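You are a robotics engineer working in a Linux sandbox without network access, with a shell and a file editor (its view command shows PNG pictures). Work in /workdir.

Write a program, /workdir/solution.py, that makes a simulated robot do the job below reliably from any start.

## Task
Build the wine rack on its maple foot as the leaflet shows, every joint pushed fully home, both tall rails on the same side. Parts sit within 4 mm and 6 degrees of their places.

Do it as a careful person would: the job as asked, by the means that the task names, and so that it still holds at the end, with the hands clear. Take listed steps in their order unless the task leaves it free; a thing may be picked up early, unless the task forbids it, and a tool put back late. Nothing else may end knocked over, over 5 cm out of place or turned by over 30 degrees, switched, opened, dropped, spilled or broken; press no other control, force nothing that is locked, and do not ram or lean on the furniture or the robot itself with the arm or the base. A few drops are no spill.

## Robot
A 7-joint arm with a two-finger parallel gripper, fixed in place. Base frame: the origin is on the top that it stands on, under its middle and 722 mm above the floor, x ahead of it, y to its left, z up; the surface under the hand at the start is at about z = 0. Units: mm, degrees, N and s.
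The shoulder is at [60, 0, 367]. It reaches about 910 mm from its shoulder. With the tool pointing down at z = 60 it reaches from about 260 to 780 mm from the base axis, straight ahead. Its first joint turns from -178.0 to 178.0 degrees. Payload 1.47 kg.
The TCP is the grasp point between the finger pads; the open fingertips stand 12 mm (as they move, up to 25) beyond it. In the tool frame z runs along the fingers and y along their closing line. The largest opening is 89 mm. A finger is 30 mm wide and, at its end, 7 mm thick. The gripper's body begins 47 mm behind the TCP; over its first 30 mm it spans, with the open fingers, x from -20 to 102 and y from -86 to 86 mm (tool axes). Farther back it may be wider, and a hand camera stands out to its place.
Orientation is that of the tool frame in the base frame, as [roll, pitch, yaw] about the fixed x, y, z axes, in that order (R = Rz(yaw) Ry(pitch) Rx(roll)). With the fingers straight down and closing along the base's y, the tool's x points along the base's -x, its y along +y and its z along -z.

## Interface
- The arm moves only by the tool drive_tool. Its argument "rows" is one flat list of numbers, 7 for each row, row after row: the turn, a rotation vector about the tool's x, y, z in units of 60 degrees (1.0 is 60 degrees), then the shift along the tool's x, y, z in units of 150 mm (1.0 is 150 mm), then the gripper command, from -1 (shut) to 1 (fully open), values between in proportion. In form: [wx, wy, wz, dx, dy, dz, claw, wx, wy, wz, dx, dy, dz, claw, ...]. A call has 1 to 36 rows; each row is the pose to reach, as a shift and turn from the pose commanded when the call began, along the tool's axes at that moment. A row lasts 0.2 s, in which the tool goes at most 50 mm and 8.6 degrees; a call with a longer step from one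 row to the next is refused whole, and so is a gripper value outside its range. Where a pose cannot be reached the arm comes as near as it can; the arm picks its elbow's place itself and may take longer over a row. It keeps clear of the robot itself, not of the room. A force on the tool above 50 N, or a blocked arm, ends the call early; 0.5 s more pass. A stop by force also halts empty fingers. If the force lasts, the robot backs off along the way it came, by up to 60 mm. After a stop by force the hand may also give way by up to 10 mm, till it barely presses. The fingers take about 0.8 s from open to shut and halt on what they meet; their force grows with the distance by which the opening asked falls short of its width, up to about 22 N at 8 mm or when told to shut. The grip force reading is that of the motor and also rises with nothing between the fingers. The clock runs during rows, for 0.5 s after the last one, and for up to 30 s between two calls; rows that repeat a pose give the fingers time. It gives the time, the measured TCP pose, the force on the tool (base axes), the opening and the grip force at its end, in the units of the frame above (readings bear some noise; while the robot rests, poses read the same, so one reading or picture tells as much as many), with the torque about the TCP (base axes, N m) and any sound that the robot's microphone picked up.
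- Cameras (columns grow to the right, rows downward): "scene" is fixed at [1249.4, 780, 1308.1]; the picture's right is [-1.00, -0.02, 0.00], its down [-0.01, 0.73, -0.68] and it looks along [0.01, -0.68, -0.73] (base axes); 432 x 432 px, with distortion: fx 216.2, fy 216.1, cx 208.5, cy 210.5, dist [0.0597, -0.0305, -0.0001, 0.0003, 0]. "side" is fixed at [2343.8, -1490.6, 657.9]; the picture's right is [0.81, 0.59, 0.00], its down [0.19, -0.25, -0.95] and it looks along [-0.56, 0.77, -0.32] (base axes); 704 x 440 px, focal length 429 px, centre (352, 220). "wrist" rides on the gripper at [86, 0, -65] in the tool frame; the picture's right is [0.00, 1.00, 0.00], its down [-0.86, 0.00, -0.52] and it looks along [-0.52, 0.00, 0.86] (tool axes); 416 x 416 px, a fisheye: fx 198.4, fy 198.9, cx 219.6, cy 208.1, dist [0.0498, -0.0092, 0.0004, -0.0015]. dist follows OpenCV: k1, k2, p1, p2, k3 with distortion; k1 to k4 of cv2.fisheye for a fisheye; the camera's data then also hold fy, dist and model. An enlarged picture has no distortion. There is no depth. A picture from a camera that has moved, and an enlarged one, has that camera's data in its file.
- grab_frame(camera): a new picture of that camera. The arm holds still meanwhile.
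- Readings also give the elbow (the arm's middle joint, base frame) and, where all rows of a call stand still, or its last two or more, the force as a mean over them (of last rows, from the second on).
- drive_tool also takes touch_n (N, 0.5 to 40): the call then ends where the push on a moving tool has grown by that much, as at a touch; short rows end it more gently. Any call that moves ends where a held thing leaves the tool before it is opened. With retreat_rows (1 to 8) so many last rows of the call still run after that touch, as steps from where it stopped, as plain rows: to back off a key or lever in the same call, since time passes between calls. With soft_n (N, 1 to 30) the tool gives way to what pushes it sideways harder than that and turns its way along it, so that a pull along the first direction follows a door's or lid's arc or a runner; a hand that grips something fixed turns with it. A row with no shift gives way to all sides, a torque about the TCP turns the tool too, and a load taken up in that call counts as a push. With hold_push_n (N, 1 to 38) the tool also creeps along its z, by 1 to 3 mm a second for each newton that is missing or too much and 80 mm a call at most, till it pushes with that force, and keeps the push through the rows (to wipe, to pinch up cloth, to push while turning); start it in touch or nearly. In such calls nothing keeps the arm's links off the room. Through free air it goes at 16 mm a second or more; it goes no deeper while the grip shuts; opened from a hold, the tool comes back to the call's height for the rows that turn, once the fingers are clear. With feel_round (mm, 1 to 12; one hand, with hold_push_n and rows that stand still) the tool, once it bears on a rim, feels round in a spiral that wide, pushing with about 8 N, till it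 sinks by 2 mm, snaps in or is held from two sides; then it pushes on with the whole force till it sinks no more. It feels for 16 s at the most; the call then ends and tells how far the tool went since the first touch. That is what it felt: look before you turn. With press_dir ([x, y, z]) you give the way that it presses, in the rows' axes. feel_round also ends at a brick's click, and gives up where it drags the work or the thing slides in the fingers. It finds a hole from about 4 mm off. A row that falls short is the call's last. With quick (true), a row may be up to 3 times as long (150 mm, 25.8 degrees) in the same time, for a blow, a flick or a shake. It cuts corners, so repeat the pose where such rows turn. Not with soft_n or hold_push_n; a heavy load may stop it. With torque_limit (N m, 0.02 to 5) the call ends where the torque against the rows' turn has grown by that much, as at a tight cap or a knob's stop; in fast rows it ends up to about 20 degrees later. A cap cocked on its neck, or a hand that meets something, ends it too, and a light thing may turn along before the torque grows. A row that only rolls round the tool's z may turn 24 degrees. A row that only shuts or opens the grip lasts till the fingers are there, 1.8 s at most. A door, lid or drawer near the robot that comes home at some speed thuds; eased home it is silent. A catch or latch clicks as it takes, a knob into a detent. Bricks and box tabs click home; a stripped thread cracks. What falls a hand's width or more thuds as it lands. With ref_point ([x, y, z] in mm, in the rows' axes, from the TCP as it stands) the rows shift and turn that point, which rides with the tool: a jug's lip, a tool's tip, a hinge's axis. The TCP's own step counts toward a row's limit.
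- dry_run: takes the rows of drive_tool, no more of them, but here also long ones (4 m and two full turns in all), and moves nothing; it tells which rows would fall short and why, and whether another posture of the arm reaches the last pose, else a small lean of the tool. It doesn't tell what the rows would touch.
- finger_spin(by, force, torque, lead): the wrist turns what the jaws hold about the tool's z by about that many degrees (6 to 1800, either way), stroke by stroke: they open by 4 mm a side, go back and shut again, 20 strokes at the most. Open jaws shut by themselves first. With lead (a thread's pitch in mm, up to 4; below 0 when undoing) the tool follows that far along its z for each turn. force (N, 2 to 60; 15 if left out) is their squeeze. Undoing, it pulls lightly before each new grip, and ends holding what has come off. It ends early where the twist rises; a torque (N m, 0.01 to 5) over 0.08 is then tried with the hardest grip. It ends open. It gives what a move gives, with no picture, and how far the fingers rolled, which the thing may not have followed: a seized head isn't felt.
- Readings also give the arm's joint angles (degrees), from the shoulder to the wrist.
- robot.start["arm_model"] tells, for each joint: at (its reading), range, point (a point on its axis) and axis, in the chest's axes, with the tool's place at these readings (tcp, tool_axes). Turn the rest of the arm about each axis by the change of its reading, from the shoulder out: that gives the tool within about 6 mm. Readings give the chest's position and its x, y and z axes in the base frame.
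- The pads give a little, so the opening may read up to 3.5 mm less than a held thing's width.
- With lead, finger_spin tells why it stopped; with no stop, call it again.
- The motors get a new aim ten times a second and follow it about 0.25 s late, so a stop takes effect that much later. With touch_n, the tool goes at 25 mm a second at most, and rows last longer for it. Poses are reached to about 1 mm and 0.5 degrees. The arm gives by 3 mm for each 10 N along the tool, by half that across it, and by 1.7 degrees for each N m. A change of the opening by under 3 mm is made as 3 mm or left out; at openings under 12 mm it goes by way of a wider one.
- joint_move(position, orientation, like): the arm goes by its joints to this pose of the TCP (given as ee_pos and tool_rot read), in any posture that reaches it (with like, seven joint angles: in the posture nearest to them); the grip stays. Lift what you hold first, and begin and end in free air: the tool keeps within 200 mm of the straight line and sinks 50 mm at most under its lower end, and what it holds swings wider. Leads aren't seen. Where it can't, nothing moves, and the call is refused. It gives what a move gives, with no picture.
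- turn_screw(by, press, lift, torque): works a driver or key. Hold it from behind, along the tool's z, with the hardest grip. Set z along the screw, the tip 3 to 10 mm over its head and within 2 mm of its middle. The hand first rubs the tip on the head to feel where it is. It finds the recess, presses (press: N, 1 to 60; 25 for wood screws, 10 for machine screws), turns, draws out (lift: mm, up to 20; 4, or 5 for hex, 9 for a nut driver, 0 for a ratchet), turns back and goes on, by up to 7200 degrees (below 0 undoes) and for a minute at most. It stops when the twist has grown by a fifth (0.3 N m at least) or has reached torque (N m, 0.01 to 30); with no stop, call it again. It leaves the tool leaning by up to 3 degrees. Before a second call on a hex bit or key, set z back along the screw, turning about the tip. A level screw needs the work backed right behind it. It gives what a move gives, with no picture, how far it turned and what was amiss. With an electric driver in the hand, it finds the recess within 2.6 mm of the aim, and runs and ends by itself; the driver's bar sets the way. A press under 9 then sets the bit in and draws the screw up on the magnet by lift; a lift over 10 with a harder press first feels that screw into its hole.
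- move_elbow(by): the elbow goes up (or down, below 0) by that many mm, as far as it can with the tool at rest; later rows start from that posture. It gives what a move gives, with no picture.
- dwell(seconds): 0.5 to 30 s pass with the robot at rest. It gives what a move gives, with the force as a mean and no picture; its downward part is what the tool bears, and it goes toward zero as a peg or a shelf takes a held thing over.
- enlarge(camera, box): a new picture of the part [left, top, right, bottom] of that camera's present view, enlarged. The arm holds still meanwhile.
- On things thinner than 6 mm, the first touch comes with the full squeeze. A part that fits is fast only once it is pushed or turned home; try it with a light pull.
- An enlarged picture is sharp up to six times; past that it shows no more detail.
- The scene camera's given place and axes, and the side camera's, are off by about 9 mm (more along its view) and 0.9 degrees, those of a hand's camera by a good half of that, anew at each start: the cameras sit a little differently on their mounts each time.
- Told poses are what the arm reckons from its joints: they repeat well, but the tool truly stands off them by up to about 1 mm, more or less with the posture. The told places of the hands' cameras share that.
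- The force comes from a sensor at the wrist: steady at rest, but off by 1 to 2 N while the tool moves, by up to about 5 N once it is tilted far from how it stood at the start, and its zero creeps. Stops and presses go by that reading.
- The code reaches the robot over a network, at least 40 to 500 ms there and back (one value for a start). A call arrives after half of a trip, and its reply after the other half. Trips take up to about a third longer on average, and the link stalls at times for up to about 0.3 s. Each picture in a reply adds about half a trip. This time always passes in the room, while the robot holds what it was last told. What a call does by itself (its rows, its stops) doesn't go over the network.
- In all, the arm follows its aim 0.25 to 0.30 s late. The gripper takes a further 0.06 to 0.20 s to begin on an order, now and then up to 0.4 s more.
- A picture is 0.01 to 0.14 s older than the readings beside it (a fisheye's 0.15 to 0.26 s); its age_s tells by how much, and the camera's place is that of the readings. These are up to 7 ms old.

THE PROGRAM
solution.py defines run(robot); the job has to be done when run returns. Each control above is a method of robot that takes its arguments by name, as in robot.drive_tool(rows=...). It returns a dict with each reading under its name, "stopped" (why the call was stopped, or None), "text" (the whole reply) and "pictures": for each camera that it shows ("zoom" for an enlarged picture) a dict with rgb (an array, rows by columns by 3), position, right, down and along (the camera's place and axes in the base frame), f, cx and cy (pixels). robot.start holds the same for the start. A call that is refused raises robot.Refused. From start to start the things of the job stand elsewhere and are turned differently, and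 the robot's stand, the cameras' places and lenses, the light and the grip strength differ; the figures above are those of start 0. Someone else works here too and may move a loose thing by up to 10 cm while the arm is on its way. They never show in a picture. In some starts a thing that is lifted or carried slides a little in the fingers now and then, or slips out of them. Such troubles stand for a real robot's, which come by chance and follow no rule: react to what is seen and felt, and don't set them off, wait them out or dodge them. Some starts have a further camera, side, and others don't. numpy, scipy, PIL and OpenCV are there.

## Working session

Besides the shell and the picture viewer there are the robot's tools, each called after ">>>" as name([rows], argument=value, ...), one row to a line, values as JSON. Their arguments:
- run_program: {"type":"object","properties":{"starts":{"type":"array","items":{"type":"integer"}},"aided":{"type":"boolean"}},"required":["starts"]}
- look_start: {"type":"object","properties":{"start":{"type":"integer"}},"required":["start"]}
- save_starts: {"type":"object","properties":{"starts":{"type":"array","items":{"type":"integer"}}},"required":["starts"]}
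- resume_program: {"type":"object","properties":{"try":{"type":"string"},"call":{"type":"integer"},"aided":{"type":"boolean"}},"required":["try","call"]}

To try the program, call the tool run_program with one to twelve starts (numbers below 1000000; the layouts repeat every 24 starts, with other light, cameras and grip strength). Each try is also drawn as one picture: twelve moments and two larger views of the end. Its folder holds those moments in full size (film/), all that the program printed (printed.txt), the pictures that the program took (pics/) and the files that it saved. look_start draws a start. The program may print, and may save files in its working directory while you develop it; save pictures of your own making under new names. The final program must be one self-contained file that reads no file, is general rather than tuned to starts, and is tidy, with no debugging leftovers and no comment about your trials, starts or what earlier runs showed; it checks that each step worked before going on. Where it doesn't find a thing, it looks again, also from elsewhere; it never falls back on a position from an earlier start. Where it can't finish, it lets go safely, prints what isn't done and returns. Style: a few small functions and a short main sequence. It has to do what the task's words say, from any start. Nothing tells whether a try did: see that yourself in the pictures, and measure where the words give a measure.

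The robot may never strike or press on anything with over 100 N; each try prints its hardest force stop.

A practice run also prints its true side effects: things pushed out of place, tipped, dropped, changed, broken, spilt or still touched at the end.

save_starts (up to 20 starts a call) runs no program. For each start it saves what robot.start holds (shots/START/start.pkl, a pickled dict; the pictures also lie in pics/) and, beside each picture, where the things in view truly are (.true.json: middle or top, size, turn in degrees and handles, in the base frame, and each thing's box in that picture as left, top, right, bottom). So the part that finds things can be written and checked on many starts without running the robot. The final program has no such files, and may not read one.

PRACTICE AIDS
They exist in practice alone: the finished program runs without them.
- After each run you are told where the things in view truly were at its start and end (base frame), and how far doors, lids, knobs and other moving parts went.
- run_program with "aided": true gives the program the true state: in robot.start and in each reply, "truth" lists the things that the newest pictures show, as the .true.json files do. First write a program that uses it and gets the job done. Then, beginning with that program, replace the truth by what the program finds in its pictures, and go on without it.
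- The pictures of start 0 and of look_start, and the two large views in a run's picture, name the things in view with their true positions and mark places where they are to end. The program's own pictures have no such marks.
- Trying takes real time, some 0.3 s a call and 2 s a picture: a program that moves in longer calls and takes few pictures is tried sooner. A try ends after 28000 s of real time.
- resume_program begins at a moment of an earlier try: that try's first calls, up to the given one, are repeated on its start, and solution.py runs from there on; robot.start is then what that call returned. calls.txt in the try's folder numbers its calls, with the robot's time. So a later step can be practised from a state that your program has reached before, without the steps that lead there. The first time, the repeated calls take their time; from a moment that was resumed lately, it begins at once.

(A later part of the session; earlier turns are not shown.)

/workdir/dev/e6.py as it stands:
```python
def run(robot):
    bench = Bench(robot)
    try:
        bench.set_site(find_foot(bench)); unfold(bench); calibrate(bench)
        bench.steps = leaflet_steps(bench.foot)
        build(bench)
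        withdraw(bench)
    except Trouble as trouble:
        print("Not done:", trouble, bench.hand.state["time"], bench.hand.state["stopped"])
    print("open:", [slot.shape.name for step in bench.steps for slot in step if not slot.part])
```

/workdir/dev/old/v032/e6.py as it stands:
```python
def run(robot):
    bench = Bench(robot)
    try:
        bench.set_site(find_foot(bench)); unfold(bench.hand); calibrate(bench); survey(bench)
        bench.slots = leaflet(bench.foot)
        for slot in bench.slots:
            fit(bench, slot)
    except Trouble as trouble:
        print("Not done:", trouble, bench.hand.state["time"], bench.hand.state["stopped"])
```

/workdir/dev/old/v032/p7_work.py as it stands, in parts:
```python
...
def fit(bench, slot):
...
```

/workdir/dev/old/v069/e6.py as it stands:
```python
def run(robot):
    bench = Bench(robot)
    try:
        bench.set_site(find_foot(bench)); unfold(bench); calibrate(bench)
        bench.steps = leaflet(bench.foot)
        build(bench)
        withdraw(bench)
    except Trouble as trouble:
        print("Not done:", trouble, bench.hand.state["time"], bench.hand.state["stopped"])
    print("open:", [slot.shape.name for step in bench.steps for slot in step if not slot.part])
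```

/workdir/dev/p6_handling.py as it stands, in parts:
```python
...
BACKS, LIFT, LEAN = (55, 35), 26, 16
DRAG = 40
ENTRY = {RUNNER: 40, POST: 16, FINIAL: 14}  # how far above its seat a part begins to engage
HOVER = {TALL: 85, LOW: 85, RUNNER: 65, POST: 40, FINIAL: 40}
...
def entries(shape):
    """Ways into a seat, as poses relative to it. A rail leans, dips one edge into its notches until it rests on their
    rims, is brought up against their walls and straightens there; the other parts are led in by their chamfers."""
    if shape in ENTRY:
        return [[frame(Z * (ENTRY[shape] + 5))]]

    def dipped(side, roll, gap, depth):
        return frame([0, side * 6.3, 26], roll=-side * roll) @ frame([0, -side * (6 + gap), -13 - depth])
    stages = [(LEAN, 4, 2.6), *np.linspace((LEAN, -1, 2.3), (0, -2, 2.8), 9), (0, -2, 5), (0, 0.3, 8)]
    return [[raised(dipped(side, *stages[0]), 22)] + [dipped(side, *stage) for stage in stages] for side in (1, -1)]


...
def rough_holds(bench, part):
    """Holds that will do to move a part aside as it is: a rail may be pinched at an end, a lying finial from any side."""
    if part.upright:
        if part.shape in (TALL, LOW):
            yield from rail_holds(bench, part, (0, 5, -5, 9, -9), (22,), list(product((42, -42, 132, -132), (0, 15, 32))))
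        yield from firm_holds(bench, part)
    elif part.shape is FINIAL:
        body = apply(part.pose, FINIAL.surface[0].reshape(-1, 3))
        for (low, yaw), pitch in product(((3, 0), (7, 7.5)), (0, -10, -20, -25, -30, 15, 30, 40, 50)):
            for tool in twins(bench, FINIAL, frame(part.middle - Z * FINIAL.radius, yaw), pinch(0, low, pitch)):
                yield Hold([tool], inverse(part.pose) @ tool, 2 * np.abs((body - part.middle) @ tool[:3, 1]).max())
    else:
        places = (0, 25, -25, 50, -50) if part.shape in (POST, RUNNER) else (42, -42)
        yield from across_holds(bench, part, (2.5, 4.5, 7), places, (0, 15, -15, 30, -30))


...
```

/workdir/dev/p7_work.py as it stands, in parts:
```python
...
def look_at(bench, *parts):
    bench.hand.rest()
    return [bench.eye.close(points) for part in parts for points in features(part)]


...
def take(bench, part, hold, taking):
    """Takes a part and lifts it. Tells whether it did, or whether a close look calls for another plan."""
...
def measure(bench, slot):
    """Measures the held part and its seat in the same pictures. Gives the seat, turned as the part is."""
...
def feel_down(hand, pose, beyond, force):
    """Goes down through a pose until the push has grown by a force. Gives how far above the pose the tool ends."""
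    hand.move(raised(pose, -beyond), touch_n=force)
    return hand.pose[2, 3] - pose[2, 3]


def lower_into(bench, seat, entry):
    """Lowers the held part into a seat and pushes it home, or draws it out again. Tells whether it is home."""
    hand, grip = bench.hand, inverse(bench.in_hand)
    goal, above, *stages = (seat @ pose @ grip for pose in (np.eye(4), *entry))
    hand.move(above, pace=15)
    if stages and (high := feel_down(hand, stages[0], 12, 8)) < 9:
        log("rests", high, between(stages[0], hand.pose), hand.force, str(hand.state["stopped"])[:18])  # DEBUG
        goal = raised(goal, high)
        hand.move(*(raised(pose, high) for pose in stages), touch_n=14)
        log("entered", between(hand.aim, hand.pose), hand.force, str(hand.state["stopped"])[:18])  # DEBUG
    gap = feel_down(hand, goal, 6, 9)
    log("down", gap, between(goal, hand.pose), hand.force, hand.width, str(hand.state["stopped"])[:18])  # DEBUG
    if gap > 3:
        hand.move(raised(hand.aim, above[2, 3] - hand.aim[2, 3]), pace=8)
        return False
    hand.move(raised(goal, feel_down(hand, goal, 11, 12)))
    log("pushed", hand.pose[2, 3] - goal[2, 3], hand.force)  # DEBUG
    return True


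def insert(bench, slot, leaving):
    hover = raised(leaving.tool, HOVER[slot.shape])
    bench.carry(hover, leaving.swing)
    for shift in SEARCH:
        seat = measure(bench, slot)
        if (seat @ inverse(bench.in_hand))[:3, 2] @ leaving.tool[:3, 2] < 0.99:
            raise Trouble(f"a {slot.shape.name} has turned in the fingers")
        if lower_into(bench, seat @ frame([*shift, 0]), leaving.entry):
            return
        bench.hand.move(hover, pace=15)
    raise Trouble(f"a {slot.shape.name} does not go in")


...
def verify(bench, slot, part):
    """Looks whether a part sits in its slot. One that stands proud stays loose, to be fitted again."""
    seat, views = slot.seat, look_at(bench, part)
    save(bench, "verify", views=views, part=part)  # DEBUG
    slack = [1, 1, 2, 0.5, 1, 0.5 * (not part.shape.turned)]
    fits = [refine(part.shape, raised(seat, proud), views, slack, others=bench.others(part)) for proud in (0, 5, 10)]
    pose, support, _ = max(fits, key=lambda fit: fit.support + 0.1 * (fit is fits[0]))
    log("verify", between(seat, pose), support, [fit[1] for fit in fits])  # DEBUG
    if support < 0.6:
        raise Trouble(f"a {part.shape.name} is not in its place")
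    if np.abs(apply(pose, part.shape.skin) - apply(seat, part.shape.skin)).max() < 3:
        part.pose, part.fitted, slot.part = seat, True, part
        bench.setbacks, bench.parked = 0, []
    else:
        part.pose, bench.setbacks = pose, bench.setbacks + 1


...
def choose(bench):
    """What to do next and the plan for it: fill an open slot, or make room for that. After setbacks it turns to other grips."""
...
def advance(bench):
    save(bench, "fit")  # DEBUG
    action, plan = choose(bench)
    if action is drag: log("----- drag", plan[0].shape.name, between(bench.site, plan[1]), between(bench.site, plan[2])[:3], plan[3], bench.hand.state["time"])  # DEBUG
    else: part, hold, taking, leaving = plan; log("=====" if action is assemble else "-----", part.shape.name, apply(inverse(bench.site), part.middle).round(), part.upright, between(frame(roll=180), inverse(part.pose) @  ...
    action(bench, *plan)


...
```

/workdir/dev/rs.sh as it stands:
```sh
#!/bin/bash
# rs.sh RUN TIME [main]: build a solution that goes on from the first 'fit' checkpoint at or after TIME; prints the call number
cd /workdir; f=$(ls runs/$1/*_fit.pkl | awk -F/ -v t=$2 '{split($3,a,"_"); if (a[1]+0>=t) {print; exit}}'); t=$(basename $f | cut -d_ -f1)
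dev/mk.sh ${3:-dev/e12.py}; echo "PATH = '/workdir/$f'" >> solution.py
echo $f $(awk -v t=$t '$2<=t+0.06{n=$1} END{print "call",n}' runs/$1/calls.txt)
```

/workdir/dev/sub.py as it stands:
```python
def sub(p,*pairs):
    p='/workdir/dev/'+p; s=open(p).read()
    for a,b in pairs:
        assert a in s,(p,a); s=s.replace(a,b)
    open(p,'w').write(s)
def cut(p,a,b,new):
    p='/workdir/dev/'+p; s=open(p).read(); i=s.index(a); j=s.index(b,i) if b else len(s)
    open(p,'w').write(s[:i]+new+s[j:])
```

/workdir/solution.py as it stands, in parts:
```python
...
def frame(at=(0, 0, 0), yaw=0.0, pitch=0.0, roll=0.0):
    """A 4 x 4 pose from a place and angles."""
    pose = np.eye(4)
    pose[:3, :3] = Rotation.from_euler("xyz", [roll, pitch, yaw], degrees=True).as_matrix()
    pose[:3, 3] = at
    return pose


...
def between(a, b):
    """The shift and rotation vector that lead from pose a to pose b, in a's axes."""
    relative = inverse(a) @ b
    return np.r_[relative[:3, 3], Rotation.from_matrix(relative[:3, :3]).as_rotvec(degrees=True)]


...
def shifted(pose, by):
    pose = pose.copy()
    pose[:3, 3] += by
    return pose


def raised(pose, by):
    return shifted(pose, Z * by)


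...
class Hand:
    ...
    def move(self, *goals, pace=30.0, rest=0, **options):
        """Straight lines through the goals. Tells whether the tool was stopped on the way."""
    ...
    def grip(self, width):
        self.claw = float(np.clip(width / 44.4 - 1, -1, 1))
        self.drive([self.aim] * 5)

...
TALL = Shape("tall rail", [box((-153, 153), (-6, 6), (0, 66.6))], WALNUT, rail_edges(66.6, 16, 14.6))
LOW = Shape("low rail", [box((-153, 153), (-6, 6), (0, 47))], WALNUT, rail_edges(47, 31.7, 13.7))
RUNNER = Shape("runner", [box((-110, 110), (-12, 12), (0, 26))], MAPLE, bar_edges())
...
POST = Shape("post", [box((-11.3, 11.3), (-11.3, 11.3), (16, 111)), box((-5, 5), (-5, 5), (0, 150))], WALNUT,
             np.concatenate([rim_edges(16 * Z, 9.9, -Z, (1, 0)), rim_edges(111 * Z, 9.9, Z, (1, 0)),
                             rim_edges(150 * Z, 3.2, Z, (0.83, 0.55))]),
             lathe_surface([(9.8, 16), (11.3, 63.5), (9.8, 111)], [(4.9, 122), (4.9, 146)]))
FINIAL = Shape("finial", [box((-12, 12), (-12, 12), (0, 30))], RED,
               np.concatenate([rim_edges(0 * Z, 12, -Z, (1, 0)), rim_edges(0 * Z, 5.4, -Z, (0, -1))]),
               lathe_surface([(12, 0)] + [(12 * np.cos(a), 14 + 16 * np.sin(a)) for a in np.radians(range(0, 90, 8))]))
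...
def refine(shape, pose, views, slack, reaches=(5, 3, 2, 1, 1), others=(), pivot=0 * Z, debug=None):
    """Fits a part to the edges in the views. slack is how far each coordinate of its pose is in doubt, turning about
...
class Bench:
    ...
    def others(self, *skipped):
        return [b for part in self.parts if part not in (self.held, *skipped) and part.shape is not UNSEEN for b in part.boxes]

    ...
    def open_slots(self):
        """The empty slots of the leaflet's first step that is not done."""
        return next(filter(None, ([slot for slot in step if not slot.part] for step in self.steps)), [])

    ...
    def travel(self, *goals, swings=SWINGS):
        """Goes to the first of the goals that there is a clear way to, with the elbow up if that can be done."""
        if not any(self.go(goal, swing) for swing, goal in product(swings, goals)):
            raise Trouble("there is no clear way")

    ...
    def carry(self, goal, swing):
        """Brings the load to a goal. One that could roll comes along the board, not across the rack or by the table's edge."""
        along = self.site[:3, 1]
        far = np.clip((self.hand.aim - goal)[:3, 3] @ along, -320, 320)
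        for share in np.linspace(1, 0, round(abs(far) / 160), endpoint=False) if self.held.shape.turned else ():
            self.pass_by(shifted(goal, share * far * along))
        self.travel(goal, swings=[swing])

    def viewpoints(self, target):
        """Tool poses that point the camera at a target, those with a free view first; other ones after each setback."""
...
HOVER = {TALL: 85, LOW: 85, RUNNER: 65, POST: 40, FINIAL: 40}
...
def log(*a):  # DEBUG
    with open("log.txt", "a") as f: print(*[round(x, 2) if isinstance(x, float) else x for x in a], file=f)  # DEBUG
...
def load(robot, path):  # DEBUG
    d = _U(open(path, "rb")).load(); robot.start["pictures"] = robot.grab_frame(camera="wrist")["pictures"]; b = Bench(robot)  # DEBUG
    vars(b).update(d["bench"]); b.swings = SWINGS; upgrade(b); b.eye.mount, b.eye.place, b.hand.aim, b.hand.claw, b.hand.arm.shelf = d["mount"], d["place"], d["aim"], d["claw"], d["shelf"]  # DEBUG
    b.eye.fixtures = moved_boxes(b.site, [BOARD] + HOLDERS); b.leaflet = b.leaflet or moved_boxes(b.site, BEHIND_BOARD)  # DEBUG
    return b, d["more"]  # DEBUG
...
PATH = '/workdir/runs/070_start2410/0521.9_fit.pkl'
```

```bash
cd /workdir/dev; export OMP_NUM_THREADS=1 OPENBLAS_NUM_THREADS=1; python - <<'EOF'
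from sub import *
sub('p7_work.py',
('''    if gap > 3:
        hand.move(raised(hand.aim, above[2, 3] - hand.aim[2, 3]), pace=8)
        return False
''','''    across = seat[:3, 1]
    if stages and 3 < gap < 11:  # one end is in, the other is caught on the rim of its notch
        hand.move(*(shifted(goal, (gap - 3) * Z + side * across) for side in (0, 6, -6, 0)), pace=1.5)
        gap = feel_down(hand, goal, 6, 9)
        log("wiggled", gap, between(goal, hand.pose), hand.force)  # DEBUG
    if gap > 3:  # rocked on its way out, it takes nothing along
        hand.move(*(shifted(goal, (gap + 2.5 * i) * Z + 1.5 * (-1) ** i * across) for i in range(8)), pace=2)
        hand.move(raised(hand.aim, above[2, 3] - hand.aim[2, 3]), pace=8)
        return False
'''))
EOF
cat > e15.py <<'EOF'
def run(robot):
    bench, more = load(robot, PATH); bench.setbacks, bench.parked = 0, []; hand = bench.hand
    try:
        action, (part, hold, taking, leaving) = choose(bench)
        take(bench, part, hold, taking); slot = bench.open_slots()[0]
        hover = raised(leaving.tool, HOVER[slot.shape]); bench.carry(hover, leaving.swing)
        for dy, yaw in CASES:
            seat = measure(bench, slot); log("case", dy, yaw)
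            if lower_into(bench, seat @ frame([0, dy, 0], yaw), leaving.entry):
                goal, across = hand.aim, seat[:3, 1]
                hand.move(*(shifted(goal, (2.5 * i) * Z + 1.5 * (-1) ** i * across) for i in range(8)), pace=2)
            hand.move(raised(hand.aim, 25), pace=8); hand.move(hover, pace=15)
        measure(bench, slot)
    except Trouble as trouble:
        print("Not done:", trouble, bench.hand.state["time"], bench.hand.state["stopped"])
    for l in open("log.txt"):
        w = l.split()
        if w[0] in ("rests", "down", "wiggled"): print(w[0], w[1], end="; ")
        if w[0] == "support": print("s", w[-1], end=" ")
        if w[0] == "case": print("\n" + l.strip(), end=": ")
EOF
./rs.sh 070_start2410 521 dev/e15.py; echo "CASES = [(0,0),(3,0),(-3,0),(0,1.5),(0,-1.5),(2,1.5),(2,-1.5),(-2,1.5),(-2,-1.5),(0,2.3),(0,-2.3),(5,0),(-5,0)]" >> ../solution.py
```

```text
runs/070_start2410/0521.9_fit.pkl call 332
```

>>> resume_program(try="070_start2410", call=334)

```text
start 2410: the program ran to its end; ended at 679 s after 97 calls; force stops 0; side effects: wr body1 is still touched; wr runner1 does not stay where it was left; wr neck1 does not stay where it was left; wr runner0 does not stay where it was left; wr post0 does not stay where it was left; picture: runs/072_start2410/film.png
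truly, at the start (base frame, mm): tall notched rail middle [375.0, -585.0, 45.0], turned 180.0 degrees; low scalloped rail middle [375.0, -641.0, 35.0], turned 180.0 degrees; notched maple runner middle [301.0, -203.0, 25.0], turned 96.0 degrees; tall notched rail middle [375.0, -697.0, 45.0], turned 180.0 degrees; low scalloped rail middle [375.0, -753.0, 35.0], turned 180.0 degrees; notched maple runner middle [375.0, -143.0, 25.0], turned 90.0 degrees; turned walnut post middle [480.0, -22.0, 89.0], turned 90.0 degrees; red finial middle [531.0, -108.0, 27.0], turned -36.0 degrees; turned walnut post middle [410.0, -22.0, 89.0], turned 90.0 degrees; red finial middle [517.0, -229.0, 27.0], turned -102.0 degrees; turned walnut post middle [340.0, -22.0, 89.0], turned 90.0 degrees; red finial middle [552.0, -322.0, 12.0], turned -75.0 degrees; turned walnut post middle [270.0, -22.0, 89.0], turned 90.0 degrees; red finial middle [486.0, -75.0, 27.0], turned 100.0 degrees; wine rack parts board middle [375.0, -390.0, 15.0], turned 90.0 degrees; maple rack foot middle [345.0, -390.0, 25.0], turned 90.0 degrees
truly, at the end (base frame, mm): tall notched rail middle [406.0, -389.0, 45.0], turned 90.0 degrees; low scalloped rail middle [286.0, -390.0, 35.0], turned 90.0 degrees; notched maple runner middle [344.0, -263.0, 211.0], turned 90.0 degrees; tall notched rail middle [403.0, -396.0, 209.0], turned -91.0 degrees; low scalloped rail middle [284.0, -390.0, 241.0], turned -90.0 degrees; notched maple runner middle [342.0, -520.0, 169.0], turned 89.0 degrees; turned walnut post middle [437.0, -520.0, 103.0], turned 33.0 degrees; red finial middle [531.0, -108.0, 27.0], turned -36.0 degrees; turned walnut post middle [433.0, -262.0, 113.0], turned 55.0 degrees; red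 finial middle [517.0, -229.0, 27.0], turned -102.0 degrees; turned walnut post middle [251.0, -517.0, 113.0], turned 11.0 degrees; red finial middle [552.0, -322.0, 12.0], turned -75.0 degrees; turned walnut post middle [253.0, -259.0, 97.0], turned 32.0 degrees; red finial middle [486.0, -75.0, 27.0], turned 100.0 degrees; maple rack foot middle [346.0, -389.0, 25.0], turned 90.0 degrees; wine rack parts board middle [375.0, -390.0, 15.0], turned 90.0 degrees
Not done: the rack is not where it was 676.9 None
s 0.93 s 0.99 
case 0 0: rests -3.93; down 1.05; s 0.93 s 0.97 
case 3 0: rests -3.08; down 13.49; s 0.95 s 0.97 
case -3 0: rests -3.56; down 2.87; s 0.95 s 0.98 
case 0 1.5: rests -1.27; down 1.48; s 0.95 s 0.98 
case 0 -1.5: rests -0.77; down 9.23; wiggled 9.13; s 0.49 s 0.27
```

```bash
cd /workdir/dev; export OMP_NUM_THREADS=1 OPENBLAS_NUM_THREADS=1; python - <<'EOF'
from sub import *
cut('p7_work.py','    across = seat[:3, 1]','def insert','''    if gap > ENTRY[bench.held.shape] - 5:
        hand.move(raised(hand.aim, above[2, 3] - hand.aim[2, 3]), pace=8)
        return False
    hand.move(raised(goal, gap := feel_down(hand, goal, 11, 12)))
    log("pushed", gap, hand.force)  # DEBUG
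    if gap > 2.5:  # drawn out now, it could take the rack along; rocked between loose fingers, it drops in
        hand.grip(hand.width + 4)
        hand.move(*(hand.aim @ frame(side * Y) for side in (5, -5, 7, -7, 0)), pace=1.5)
    return True


'''),
sub('p7_work.py',('''and pushes it home, or draws it out again. Tells whether it is home."""''','''and pushes it home, or lifts it again if it has missed. Tells whether it went in."""'''),
('''    seat, views = slot.seat, look_at(bench, part)
''','''    if part.shape in (TALL, LOW):
        bench.travel(*bench.viewpoints(part.middle))
    seat, views = slot.seat, look_at(bench, part)
'''),
('''    fits = [refine(part.shape, raised(seat, proud), views, slack, others=bench.others(part)) for proud in (0, 5, 10)]
''','''    poses = [seat @ frame(proud * Z, pitch=tilt) for proud, tilt in ((0, 0), (5, 0), (12, 0), (6, 3), (6, -3))]
    fits = [refine(part.shape, pose, views, slack, others=bench.others(part)) for pose in poses]
'''),
('[fit[1] for fit in fits]','np.array([fit[1] for fit in fits])'))
sub('p6_handling.py',
('stages = [(LEAN, 4, 2.6), *np.linspace((LEAN, -1, 2.3), (0, -2, 2.8), 9), (0, -2, 5), (0, 0.3, 8)]','stages = [(LEAN, 4.5, 2.5), *np.linspace((LEAN, -3.5, 2.3), (0, -4, 2.8), 9), (0, -4, 5), (0, 0.3, 8)]'),
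('ENTRY = {RUNNER: 40, POST: 16, FINIAL: 14}','ENTRY = {TALL: 22, LOW: 22, RUNNER: 40, POST: 16, FINIAL: 14}'),
('    if shape in ENTRY:','    if shape not in (TALL, LOW):'))
EOF
cat > e15.py <<'EOF'
def run(robot):
    bench, more = load(robot, PATH); bench.setbacks, bench.parked = 0, []; hand = bench.hand
    low = lower_into; slot = bench.open_slots()[0]
    try:
        for dy, yaw in CASES:
            log("case", dy, yaw)
            globals()["lower_into"] = lambda b, seat, e: low(b, seat @ frame([0, dy, 0], yaw), e)
            advance(bench)
            if slot.part: slot.part.fitted = False; slot.part = None
            bench.setbacks = 0
    except Trouble as trouble:
        print("Not done:", trouble, bench.hand.state["time"], bench.hand.state["stopped"])
    for l in open("log.txt"):
        w = l.split()
        if w[0] in ("rests", "down", "pushed"): print(w[0], w[1], end="; ")
        if w[0] == "support": print("s", w[-1], end=" ")
        if w[0] in ("verify", "entered"): print(" ".join(w).replace("[ ", "["), end=" ")
        if w[0] == "case": print("\n" + l.strip(), end=": ")
EOF
./rs.sh 070_start2410 521 dev/e15.py; echo "CASES = [(3,0),(-3,0),(0,-1.5),(0,1.5),(2,1.5),(2,-1.5),(-2,1.5),(-2,-1.5),(6,0)]" >> ../solution.py
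```

```text
runs/070_start2410/0521.9_fit.pkl call 332
```

>>> resume_program(try="070_start2410", call=334)

```text
start 2410: the program ran to its end; ended at 550 s after 16 calls; force stops 0; side effects: none; picture: runs/073_start2410/film.png
truly, at the start (base frame, mm): tall notched rail middle [375.0, -585.0, 45.0], turned 180.0 degrees; low scalloped rail middle [375.0, -641.0, 35.0], turned 180.0 degrees; notched maple runner middle [301.0, -203.0, 25.0], turned 96.0 degrees; tall notched rail middle [375.0, -697.0, 45.0], turned 180.0 degrees; low scalloped rail middle [375.0, -753.0, 35.0], turned 180.0 degrees; notched maple runner middle [375.0, -143.0, 25.0], turned 90.0 degrees; turned walnut post middle [480.0, -22.0, 89.0], turned 90.0 degrees; red finial middle [531.0, -108.0, 27.0], turned -36.0 degrees; turned walnut post middle [410.0, -22.0, 89.0], turned 90.0 degrees; red finial middle [517.0, -229.0, 27.0], turned -102.0 degrees; turned walnut post middle [340.0, -22.0, 89.0], turned 90.0 degrees; red finial middle [552.0, -322.0, 12.0], turned -75.0 degrees; turned walnut post middle [270.0, -22.0, 89.0], turned 90.0 degrees; red finial middle [486.0, -75.0, 27.0], turned 100.0 degrees; wine rack parts board middle [375.0, -390.0, 15.0], turned 90.0 degrees; maple rack foot middle [345.0, -390.0, 25.0], turned 90.0 degrees
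truly, at the end (base frame, mm): tall notched rail middle [406.0, -389.0, 45.0], turned 90.0 degrees; low scalloped rail middle [285.0, -390.0, 35.0], turned 90.0 degrees; notched maple runner middle [345.0, -259.0, 146.0], turned 90.0 degrees; tall notched rail middle [405.0, -389.0, 166.0], turned -90.0 degrees; low scalloped rail middle [367.0, -730.0, 25.0], turned -180.0 degrees; notched maple runner middle [346.0, -519.0, 146.0], turned 90.0 degrees; turned walnut post middle [439.0, -519.0, 97.0], turned 30.0 degrees; red finial middle [531.0, -108.0, 27.0], turned -36.0 degrees; turned walnut post middle [438.0, -259.0, 97.0], turned 60.0 degrees; red finial middle [517.0, -229.0, 27.0], turned -102.0 degrees; turned walnut post middle [253.0, -520.0, 97.0], turned 19.0 degrees; red finial middle [552.0, -322.0, 12.0], turned -75.0 degrees; turned walnut post middle [252.0, -259.0, 97.0], turned 31.0 degrees; red finial middle [486.0, -75.0, 27.0], turned 100.0 degrees; maple rack foot middle [345.0, -389.0, 25.0], turned 90.0 degrees; wine rack parts board middle [375.0, -390.0, 15.0], turned 90.0 degrees
Not done: a low rail is not in the fingers 550.1 stopped in row 3: the held thing left the tool; the commanded pose is now the measured one

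case 3 0:
```

```bash
cd /workdir; ls; ls dev; wc -l dev/p*.py dev/e6.py; cat runs/073_start2410/log.txt | tail -30; cat dev/e15.py
```

```text
dev
pics
runs
shots
solution.py
start0
a.py
base.py
cam.py
chaos.py
ck.py
dbg.py
e1.py
e10.py
e11.py
e12.py
e13.py
e14.py
e15.py
e2.py
e3.py
e4.py
e5.py
e6.py
e7.py
e8.py
e9.py
fake.py
leaflets.json
lg.sh
lib.py
mk.sh
mont.py
mount2.npy
old
p0_geometry.py
p1_robot.py
p2_shapes.py
p3_vision.py
p4_bench.py
p5_survey.py
p6_handling.py
p7_work.py
p9_debug.py
rs.sh
s1.py
s2.py
s3.py
s4.py
s5.py
s6.py
sm.sh
st.py
sub.py
t1.py
t10.py
t11.py
t12.py
t13.py
t14.py
t15.py
t16.py
t17.py
t18.py
t19.py
t2.py
t20.py
t21.py
t22.py
t23.py
t24.py
t25.py
t26.py
t27.py
t28.py
t29.py
t3.py
t30.py
t31.py
t32.py
t33.py
t34.py
t35.py
t36.py
t37.py
t38.py
t39.py
t4.py
t40.py
t41.py
t42.py
t43.py
t44.py
t5.py
t6.py
t7.py
t8.py
t9.py
t_ik.py
  141 dev/p0_geometry.py
  177 dev/p1_robot.py
  136 dev/p2_shapes.py
  210 dev/p3_vision.py
  242 dev/p4_bench.py
  160 dev/p5_survey.py
  293 dev/p6_handling.py
  292 dev/p7_work.py
   24 dev/p9_debug.py
   10 dev/e6.py
 1685 total
case 3 0
===== low rail [  30. -363.   22.] True [-44.81  -5.03 -54.54 -16.07  31.78  -4.61] 32 55 0 32 55 0 522.6
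inspect low rail [ 0.37  0.28  0.02 -0.04 -0.26 -0.16] 0.82
gripped 13.2 27.8 [-3.4 12.5  4.9]
lifted 12.0 [-0.7 -0.1 -1. ] 25.93 26.0 547.6
def run(robot):
    bench, more = load(robot, PATH); bench.setbacks, bench.parked = 0, []; hand = bench.hand
    low = lower_into; slot = bench.open_slots()[0]
    try:
        for dy, yaw in CASES:
            log("case", dy, yaw)
            globals()["lower_into"] = lambda b, seat, e: low(b, seat @ frame([0, dy, 0], yaw), e)
            advance(bench)
            if slot.part: slot.part.fitted = False; slot.part = None
            bench.setbacks = 0
    except Trouble as trouble:
        print("Not done:", trouble, bench.hand.state["time"], bench.hand.state["stopped"])
    for l in open("log.txt"):
        w = l.split()
        if w[0] in ("rests", "down", "pushed"): print(w[0], w[1], end="; ")
        if w[0] == "support": print("s", w[-1], end=" ")
        if w[0] in ("verify", "entered"): print(" ".join(w).replace("[ ", "["), end=" ")
        if w[0] == "case": print("\n" + l.strip(), end=": ")
```

```bash
cd /workdir/dev; cat p0_geometry.py p1_robot.py p2_shapes.py
```

```text
"""Builds the wine rack: lower rails, posts, runners, upper rails, finials. Units: mm, degrees, N."""
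from collections import namedtuple
from copy import copy
from functools import lru_cache
from itertools import accumulate, compress, islice, product

import cv2
import numpy as np
from scipy.ndimage import gaussian_filter, map_coordinates
from scipy.optimize import least_squares
from scipy.sparse.csgraph import dijkstra
from scipy.spatial.transform import Rotation

X, Y, Z = np.eye(3)
inverse = np.linalg.inv
length = np.linalg.norm


class Trouble(Exception):
    """A step did not go as it should."""


# ---------------------------------------------------------------- geometry

def frame(at=(0, 0, 0), yaw=0.0, pitch=0.0, roll=0.0):
    """A 4 x 4 pose from a place and angles."""
    pose = np.eye(4)
    pose[:3, :3] = Rotation.from_euler("xyz", [roll, pitch, yaw], degrees=True).as_matrix()
    pose[:3, 3] = at
    return pose


def angles_of(pose):
    """Roll, pitch and yaw."""
    return Rotation.from_matrix(pose[:3, :3]).as_euler("xyz", degrees=True)


def nudge(step):
    """A pose from a shift and a rotation vector."""
    pose = np.eye(4)
    pose[:3, :3] = cv2.Rodrigues(np.radians(np.asarray(step[3:], float)))[0]
    pose[:3, 3] = step[:3]
    return pose


def between(a, b):
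    """The shift and rotation vector that lead from pose a to pose b, in a's axes."""
    relative = inverse(a) @ b
    return np.r_[relative[:3, 3], Rotation.from_matrix(relative[:3, :3]).as_rotvec(degrees=True)]


def apply(pose, points):
    return np.asarray(points, float) @ pose[:3, :3].T + pose[:3, 3]


def shifted(pose, by):
    pose = pose.copy()
    pose[:3, 3] += by
    return pose


def raised(pose, by):
    return shifted(pose, Z * by)


def backed(tool, by):
    return tool @ frame(-Z * by)


def unit(v):
    return v / np.maximum(length(v, axis=-1, keepdims=True), 1e-9)


def heading(v):
    return np.degrees(np.arctan2(v[1], v[0]))


def wrap(angle):
    return (angle + 180) % 360 - 180


def downward(at, yaw, pitch=0.0):
    """A tool pose with the camera's side towards yaw; pitch swings the fingers to that side."""
    return frame(at, yaw, roll=180) @ frame(pitch=pitch)


def box(x, y, z):
    """A box from its spans, as the pose of its middle and its half sizes."""
    spans = np.array([x, y, z], float)
    return frame(spans.mean(1)), np.ptp(spans, axis=1) / 2


def around(at, half):
    return frame(at), np.full(3, float(half))


def moved_boxes(pose, boxes):
    return [(pose @ middle, half) for middle, half in boxes]


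def skin(boxes, gap):
    """Points spread over the faces of boxes."""
    points = []
    for middle, half in boxes:
        grid = np.stack(np.meshgrid(*[np.linspace(-h, h, int(2 * h / gap) + 2) for h in half]), -1).reshape(-1, 3)
        points.append(apply(middle, grid[np.isclose(np.abs(grid), half).any(1)]))
    return np.concatenate(points)


def nearby(boxes, points, reach):
    """The boxes that come within a reach of the span of the points."""
    if not boxes or not len(points):
        return []
    middles, halves = (np.array(column) for column in zip(*boxes))
    centres, spans = middles[:, :3, 3], np.einsum("nij,nj->ni", np.abs(middles[:, :3, :3]), halves) + reach
    return list(compress(boxes, (np.maximum(points.min(0) - centres, centres - points.max(0)) < spans).all(1)))


def distances(points, boxes, most):
    """How far each point is from the boxes, up to a most that is of interest."""
    squares = np.full(len(points), most ** 2)
    for middle, half in nearby(boxes, points, most):
        gaps = np.maximum(np.abs((points - middle[:3, 3]) @ middle[:3, :3]) - half, 0)
        squares = np.minimum(squares, np.einsum("ij,ij->i", gaps, gaps))
    return np.sqrt(squares)


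def clear(points, boxes, margin):
    return distances(points, boxes, margin + 0.1).min() >= margin


def hidden(eye, points, boxes):
    """Which of the points have a box between them and the eye."""
    behind, sights = np.zeros(len(points), bool), (points - eye).T
    for middle, half in nearby(boxes, np.vstack([eye, points]), 0):
        origin, rates = (eye - middle[:3, 3]) @ middle[:3, :3], 1 / (middle[:3, :3].T @ sights + 1e-9)
        through, either_side = -origin[:, None] * rates, half[:, None] * np.abs(rates)
        behind |= np.maximum((through - either_side).max(0), 0) < np.minimum((through + either_side).min(0), 0.995)
    return behind


# ---------------------------------------------------------------- the robot

PAD_HALF = 15
SWINGS = (0, -28, 28, -42, 42)  # how the elbow may be tilted aside, the best first
STAND = [box((-110, 110), (-100, 100), (0, 68)), box((-130, 138), (-133, 218), (68, 101)), box((-10, 130), (-70, 70), (101, 430))]
MAST, MAST_ROOM = (-95, 185), 112  # the pole on the robot's stand, and how far the elbow has to keep from it
PALM = [box((-22, 22), (-52, 52), (-60, -45)), box((-38, 38), (-52, 52), (-150, -60)),
        box((-58, -32), (-22, 22), (-122, -80)), box((-45, 45), (-45, 45), (-290, -150))]
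CAMERA_MOUNT = [box((72, 108), (-15, 15), (-100, -55)), box((38, 90), (-15, 15), (-135, -95))]


def fingertip(width):
    """How far the fingers stand beyond the TCP at an opening."""
    return 24.5 - 12.5 * (width / 89) ** 2.7


@lru_cache(maxsize=None)
def finger_boxes(width):
    tip, boxes = fingertip(width), []
    for half, thick, z in ((PAD_HALF, 7, (tip - 10, tip)), (16, 13, (tip - 38, tip - 10)),
                           (14, 28, (tip - 55, tip - 38)), (14, 47, (-90, tip - 55))):
        boxes += [box((-half, half), (side * width / 2, side * (width / 2 + thick)), z) for side in (-1, 1)]
    return boxes


@lru_cache(maxsize=None)
def finger_skin(width):
    return skin(finger_boxes(width), 8)


BODY_SKIN = skin(PALM + CAMERA_MOUNT, 14)


class Arm:
    """Kinematics. Postures keep the elbow ahead of the shoulder or low, away from what is behind the robot."""

    def __init__(self, start):
        model = start["arm_model"]
        chest, tool = np.eye(4), np.eye(4)
        chest[:3, :3], chest[:3, 3] = np.transpose(start["chest axes"]), start["chest position"]
        tool[:3, :3], tool[:3, 3] = Rotation.from_matrix(np.transpose(model["tool_axes"])).as_matrix(), model["tcp"]
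        self.zero, self.tool = np.array(model["at"]), chest @ tool
        self.points, self.axes = apply(chest, model["point"]), unit(np.array(model["axis"]) @ chest[:3, :3].T)
        self.twists = np.zeros((7, 4, 4))
        self.twists[:, :3, :3] = np.cross(np.eye(3), self.axes[:, None])
        self.twists[:, :3, 3] = np.cross(self.points, self.axes)
        self.low, self.high = np.array(model["range"]).T + [[12], [-12]]
        self.low[[1, 2, 3, 5]], self.high[2] = (-12, -120, 30, -45), 120  # no elbow far back or stretched out
        self.shoulder, self.shelf = self.points[1], frame([0, 0, 700])

    def chain(self, joints):
        """Each joint's point and axis, and the tool's pose."""
        angles = np.radians(joints - self.zero)[:, None, None]
        links = np.eye(4) + np.sin(angles) * self.twists + (1 - np.cos(angles)) * self.twists @ self.twists
        poses = np.array(list(accumulate(links, np.matmul)))
        points, axes = (np.einsum("nij,nj->ni", poses[:, :3, :3], v) for v in (self.points, self.axes))
        return points + poses[:, :3, 3], axes, poses[-1] @ self.tool

    def solve(self, pose, swing):
        """Joint angles that come nearest to a pose with the elbow's axis tilted by swing, and whether they reach it."""
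        bearing = heading(apply(pose, [0, 0, -230]) - self.shoulder)
        twist, third = np.clip(wrap(bearing - heading(pose[:3, 1]) - 90), -150, 150), 80 * np.sign(swing)
        joints = np.array([bearing - third, 25, third, 110, 0, 60, twist])
        for _ in range(20):
            points, axes, tool = self.chain(joints)
            miss = np.r_[pose[:3, 3] - tool[:3, 3], 200 * cv2.Rodrigues(pose[:3, :3] @ tool[:3, :3].T)[0].ravel()]
            slopes = np.radians(np.c_[np.cross(axes, tool[:3, 3] - points), 200 * axes])
            tilting = np.cross(axes, axes[3])[:, 2] * (np.arange(7) < 3) if swing else np.eye(7)[2]
            tilt = np.degrees(axes[3, 2]) if swing else joints[2]
            rows = np.vstack([slopes.T, 0.03 * tilting, 0.005 * np.eye(7)[4], 0.02 * np.eye(7)])
            step = np.linalg.solve(rows.T @ rows, rows[:8].T @ np.r_[miss, 0.03 * (swing - tilt), -0.005 * joints[4]])
            last, joints = joints, np.clip(joints + step * min(1, 25 / np.abs(step).max()), self.low, self.high)
            if np.abs(joints - last).max() < 0.2:
                break
        return joints, length(miss) < 1

    def posture(self, pose, swing=0):
        """Joint angles for a pose that keep the elbow off the shelf, or None."""
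        joints, reached = self.solve(pose, swing)
        return joints if reached and self.elbow_room(joints) > (70 if swing else 55) else None

    def hops(self, start, end):
        """Postures on the way to an end, so close that moving the joints evenly or the tool evenly comes to the same."""
        halfway, span = (start + end) / 2, np.abs(end - start).max()
        first, middle, last = (self.chain(joints)[2] for joints in (start, halfway, end))
        roll, pitch, yaw = angles_of(first) + wrap(angles_of(last) - angles_of(first)) / 2
        gap = between(middle, frame((first + last)[:3, 3] / 2, yaw, pitch, roll))
        if span < 15 or (span < 120 and length(gap[:3]) < 14 and length(gap[3:]) < 4):
            return [end]
        return self.hops(start, halfway) + self.hops(halfway, end)

    def swing_of(self, joints):
        tilt = np.degrees(self.chain(joints)[1][3, 2])
        return min(SWINGS, key=lambda swing: abs(swing - tilt))

    def elbow_room(self, joints):
        """How far the elbow and the root of the forearm are ahead of the shelf's lower front edge, or under it."""
        points, axes, _ = self.chain(joints)
        if length(points[3, :2] - MAST) < MAST_ROOM:
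            return 0
        root = points[4] + axes[4] * ((points[3] - points[4]) @ axes[4] + 40)
        ahead, _, above = apply(inverse(self.shelf), [points[3] - 90 * axes[3], points[3] + 45 * axes[3], root]).T
        return np.hypot(np.maximum(ahead, 0), np.minimum(above, 0)).min()


class Hand:
    """The robot's controls in terms of absolute poses; aim is the pose that was commanded last."""

    def __init__(self, robot):
        self.robot, self.state, self.arm = robot, robot.start, Arm(robot.start)
        self.aim, self.claw = self.pose, 1.0

    @property
    def pose(self):
        roll, pitch, yaw = self.state["tool_rot"]
        return frame(self.state["ee_pos"], yaw, pitch, roll)

    @property
    def joints(self):
        return np.array(self.state["joint angles"])

    @property
    def width(self):
        return self.state["grip_width"]

    @property
    def force(self):
        return np.array(self.state["ft_force"])

    def drive(self, poses, **options):
        """One row for each pose. Tells whether the call was stopped."""
        steps = [between(self.aim, pose) for pose in poses]
        rows = [float(v) for step in steps for v in (*step[3:] / 60, *step[:3] / 150, self.claw)]
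        self.state = self.robot.drive_tool(rows=rows, **options)
        self.aim = self.pose if self.state["stopped"] else poses[-1]
        return bool(self.state["stopped"])

    def move(self, *goals, pace=30.0, rest=0, **options):
        """Straight lines through the goals. Tells whether the tool was stopped on the way."""
        poses = [self.aim]
        for goal in goals:
            start, step = poses[-1], between(poses[-1], goal)
            count = int(np.ceil(max(length(step[:3]) / pace, length(step[3:]) / 6, 1)))
            poses += [start @ nudge(step * i / count) for i in range(1, count + 1)]
        poses = poses[1:] + [poses[-1]] * rest
        return any(self.drive(poses[i:i + 36], **options) for i in range(0, len(poses), 36))

    def rest(self):
        self.state = self.robot.dwell(seconds=0.5)

    def grip(self, width):
        self.claw = float(np.clip(width / 44.4 - 1, -1, 1))
        self.drive([self.aim] * 5)

    def hop(self, joints, pose, gently):
        """Gentle moves are made by rows, but only where the elbow has room to stray."""
        if gently and all(self.arm.elbow_room(ends) > 90 and not self.arm.swing_of(ends) for ends in (self.joints, joints)):
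            self.move(pose, pace=18)
            log("gentle", (self.joints - joints).round(), self.arm.elbow_room(joints), self.arm.elbow_room(self.joints))  # DEBUG
        else:
            self.state = self.robot.joint_move(position=pose[:3, 3].tolist(), orientation=angles_of(pose).tolist(), like=joints.tolist())
            self.aim = self.pose if self.state["stopped"] else pose
        if self.state["stopped"]:
            raise Trouble(f"the arm was stopped on its way: {self.state['stopped']}")

    def swing(self, end, goal=None, gently=False):
        """Goes to a posture, in which goal is the tool's exact pose. Tells whether the robot found a way."""
        try:
            for joints in self.arm.hops(self.joints, end):
                self.hop(joints, goal if joints is end and goal is not None else self.arm.chain(joints)[2], gently)
                if abs(self.arm.elbow_room(self.joints) - self.arm.elbow_room(joints)) > 12: log("posture", joints, self.joints, self.arm.elbow_room(joints), self.arm.elbow_room(self.joints))  # DEBUG
        except self.robot.Refused:
            log("REFUSED", self.joints.round(), joints.round())  # DEBUG
            return False
        return True


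# ---------------------------------------------------------------- the parts
# A part's origin is the middle of its underside, x runs along it and z is up.
# An edge is a set of rows: point, tangent, and the normals of the two faces that meet there.

def spaced(a, b, gap=3.0):
    count = max(1, round(length(b - a) / gap))
    return a + np.outer((np.arange(count) + 0.5) / count, b - a)


def edge_rows(points, tangent, face, other):
    return np.stack(np.broadcast_arrays(points, tangent, face, other), 1)


def moved_edges(pose, edges):
    turned = edges @ pose[:3, :3].T
    turned[:, 0] += pose[:3, 3]
    return turned


def slab_edges(profile, thickness):
    """The edges of a board that is cut to a profile in x and z."""
    corners = np.array([[x, 0, z] for x, z in profile], float)
    runs = unit(np.diff(corners, axis=0))
    faces, half, rows = np.cross(runs, Y), Y * thickness / 2, []
    for i, (run, face) in enumerate(zip(runs, faces)):
        rows += [edge_rows(spaced(corners[i], corners[i + 1]) + side * half, run, face, side * Y) for side in (-1, 1)]
        if i and faces[i - 1] @ run < -0.5:
            rows.append(edge_rows(spaced(corners[i] - 0.8 * half, corners[i] + 0.8 * half, 1.5), Y, faces[i - 1], face))
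    return np.concatenate(rows)


def radials(gap):
    angles = np.radians(np.arange(0, 360, gap))
    return np.c_[np.cos(angles), np.sin(angles), 0 * angles]


def rim_edges(centre, radius, face, wall):
    """A level circle between a flat face and a round wall, whose normal is given as outward and upward."""
    out = radials(7.5 if radius > 8 else 15)
    return edge_rows(centre + radius * out, np.cross(Z, out), face, out * wall[0] + Z * wall[1])


def lathe_surface(*profiles):
    """Points and normals, ring by ring, of a part that is turned to profiles of radius and height."""
    rings = []
    for corners in map(np.array, profiles):
        for a, b in zip(corners, corners[1:]):
            inward, up = unit(b - a)
            rings += [[radius * radials(6) + z * Z, up * radials(6) - inward * Z] for radius, z in spaced(a, b)]
    return np.swapaxes(rings, 0, 1)


def mirrored(corners):
    return [(-x, z) for x, z in corners[::-1]]


def rail_edges(height, half, depth):
    radius = (half ** 2 + depth ** 2) / (2 * depth)
    angles = np.linspace(-1, 1, 13) * np.arcsin(half / radius)
    top = [(x + radius * np.sin(a), height - depth + radius * (1 - np.cos(a))) for x in (-84.6, 0, 84.6) for a in angles]
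    end = [(144.7, height), (152.7, height - 8.5), (152.7, 0), (144, 0), (144, 13), (116, 13), (116, 0), (0, 0)]
    return slab_edges(mirrored(end) + top + end, 12)


def bar_edges():
    end = [(53.5, 26), (53.5, 13), (66.5, 13), (66.5, 26), (110, 26), (110, 0), (0, 0)]
    holes = [rim_edges([x, 0, 13 + 13 * up], 5.5, up * Z, (0, up)) for x, up in product((-93, 93), (-1, 1))]
    return np.concatenate([slab_edges(mirrored(end) + end, 24), *holes])


class Shape:
    """Boxes to keep clear of, and what to see a part by: its hue, its edges and, if it is turned, its round surface."""

    def __init__(self, name, boxes, hue=None, edges=None, surface=None):
        self.name, self.boxes, self.hue, self.edges, self.surface = name, boxes, hue, edges, surface
        self.skin, self.turned = skin(boxes, 8), surface is not None
        self.height, self.radius = self.skin[:, 2].max(), self.skin[:, 1].max()
        self.centre = Z * self.height / 2

    @property
    def top_edges(self):
        return self.edges[self.edges[:, 0, 2] > self.height - 0.2]

    def outline(self, eye, up):
        """Points, tangents and outward directions of the edges and contours that the eye sees, in the part's frame.
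        The lower edges of a board are left out, as they lie among its shadows."""
        facing, out = np.einsum("nij,nj->ni", self.edges[:, 2:], unit(eye - self.edges[:, 0])), unit(self.edges[:, 2:].sum(1))
        seen = (facing.max(1) > 0.12) & ((facing.min(1) > 0.1) | (facing.min(1) < 0.02)) & (self.turned | (out @ up > -0.3))
        rows = [np.stack([self.edges[seen, 0], self.edges[seen, 1], out[seen]])]
        if self.turned:
            front = np.pad((self.surface[1] * (eye - self.surface[0])).sum(2) > 0, ((1, 1), (0, 0)), "edge")
            within = front[2:] & front[:-2] & (np.roll(front, 1, 1) & np.roll(front, -1, 1))[1:-1]
            points, normals = self.surface[:, front[1:-1] & ~within]
            rows.append([points, unit(np.cross(normals, eye - points)), normals])
        return np.concatenate(rows, 1)


# A hue is the least and the most of green over red and of blue over red, where the board counts as grey.
RED, WALNUT, MAPLE = ((0, 0), (0.55, 0.6)), ((0.5, 0), (0.87, 0.9)), ((0.92, 0.79), (1, 0.93))
RAIL_X, POST_X, BAR_Y, STOREY = 60, 93, 130, 121
TALL = Shape("tall rail", [box((-153, 153), (-6, 6), (0, 66.6))], WALNUT, rail_edges(66.6, 16, 14.6))
LOW = Shape("low rail", [box((-153, 153), (-6, 6), (0, 47))], WALNUT, rail_edges(47, 31.7, 13.7))
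RUNNER = Shape("runner", [box((-110, 110), (-12, 12), (0, 26))], MAPLE, bar_edges())
BAR = Shape("bar of the foot", RUNNER.boxes, MAPLE, RUNNER.top_edges)
FOOT = Shape("foot", [box((-110, 110), (y - 12, y + 12), (0, 26)) for y in (-BAR_Y, BAR_Y)] + [box((-25, 25), (-118, 118), (0, 14))],
             MAPLE, np.concatenate([moved_edges(frame(y * Y), BAR.edges) for y in (-BAR_Y, BAR_Y)]))
POST = Shape("post", [box((-11.3, 11.3), (-11.3, 11.3), (16, 111)), box((-5, 5), (-5, 5), (0, 150))], WALNUT,
             np.concatenate([rim_edges(16 * Z, 9.9, -Z, (1, 0)), rim_edges(111 * Z, 9.9, Z, (1, 0)),
                             rim_edges(150 * Z, 3.2, Z, (0.83, 0.55))]),
             lathe_surface([(9.8, 16), (11.3, 63.5), (9.8, 111)], [(4.9, 122), (4.9, 146)]))
FINIAL = Shape("finial", [box((-12, 12), (-12, 12), (0, 30))], RED,
               np.concatenate([rim_edges(0 * Z, 12, -Z, (1, 0)), rim_edges(0 * Z, 5.4, -Z, (0, -1))]),
               lathe_surface([(12, 0)] + [(12 * np.cos(a), 14 + 16 * np.sin(a)) for a in np.radians(range(0, 90, 8))]))


class Part:
    def __init__(self, shape, pose):
        self.shape, self.pose, self.fitted = shape, pose, False

    @property
    def boxes(self):
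        return moved_boxes(self.pose, self.shape.boxes)

    @property
    def skin(self):
        return apply(self.pose, self.shape.skin)

    @property
    def middle(self):
        return apply(self.pose, self.shape.centre)

    @property
    def upright(self):
        return self.pose[2, 2] > 0.9
```

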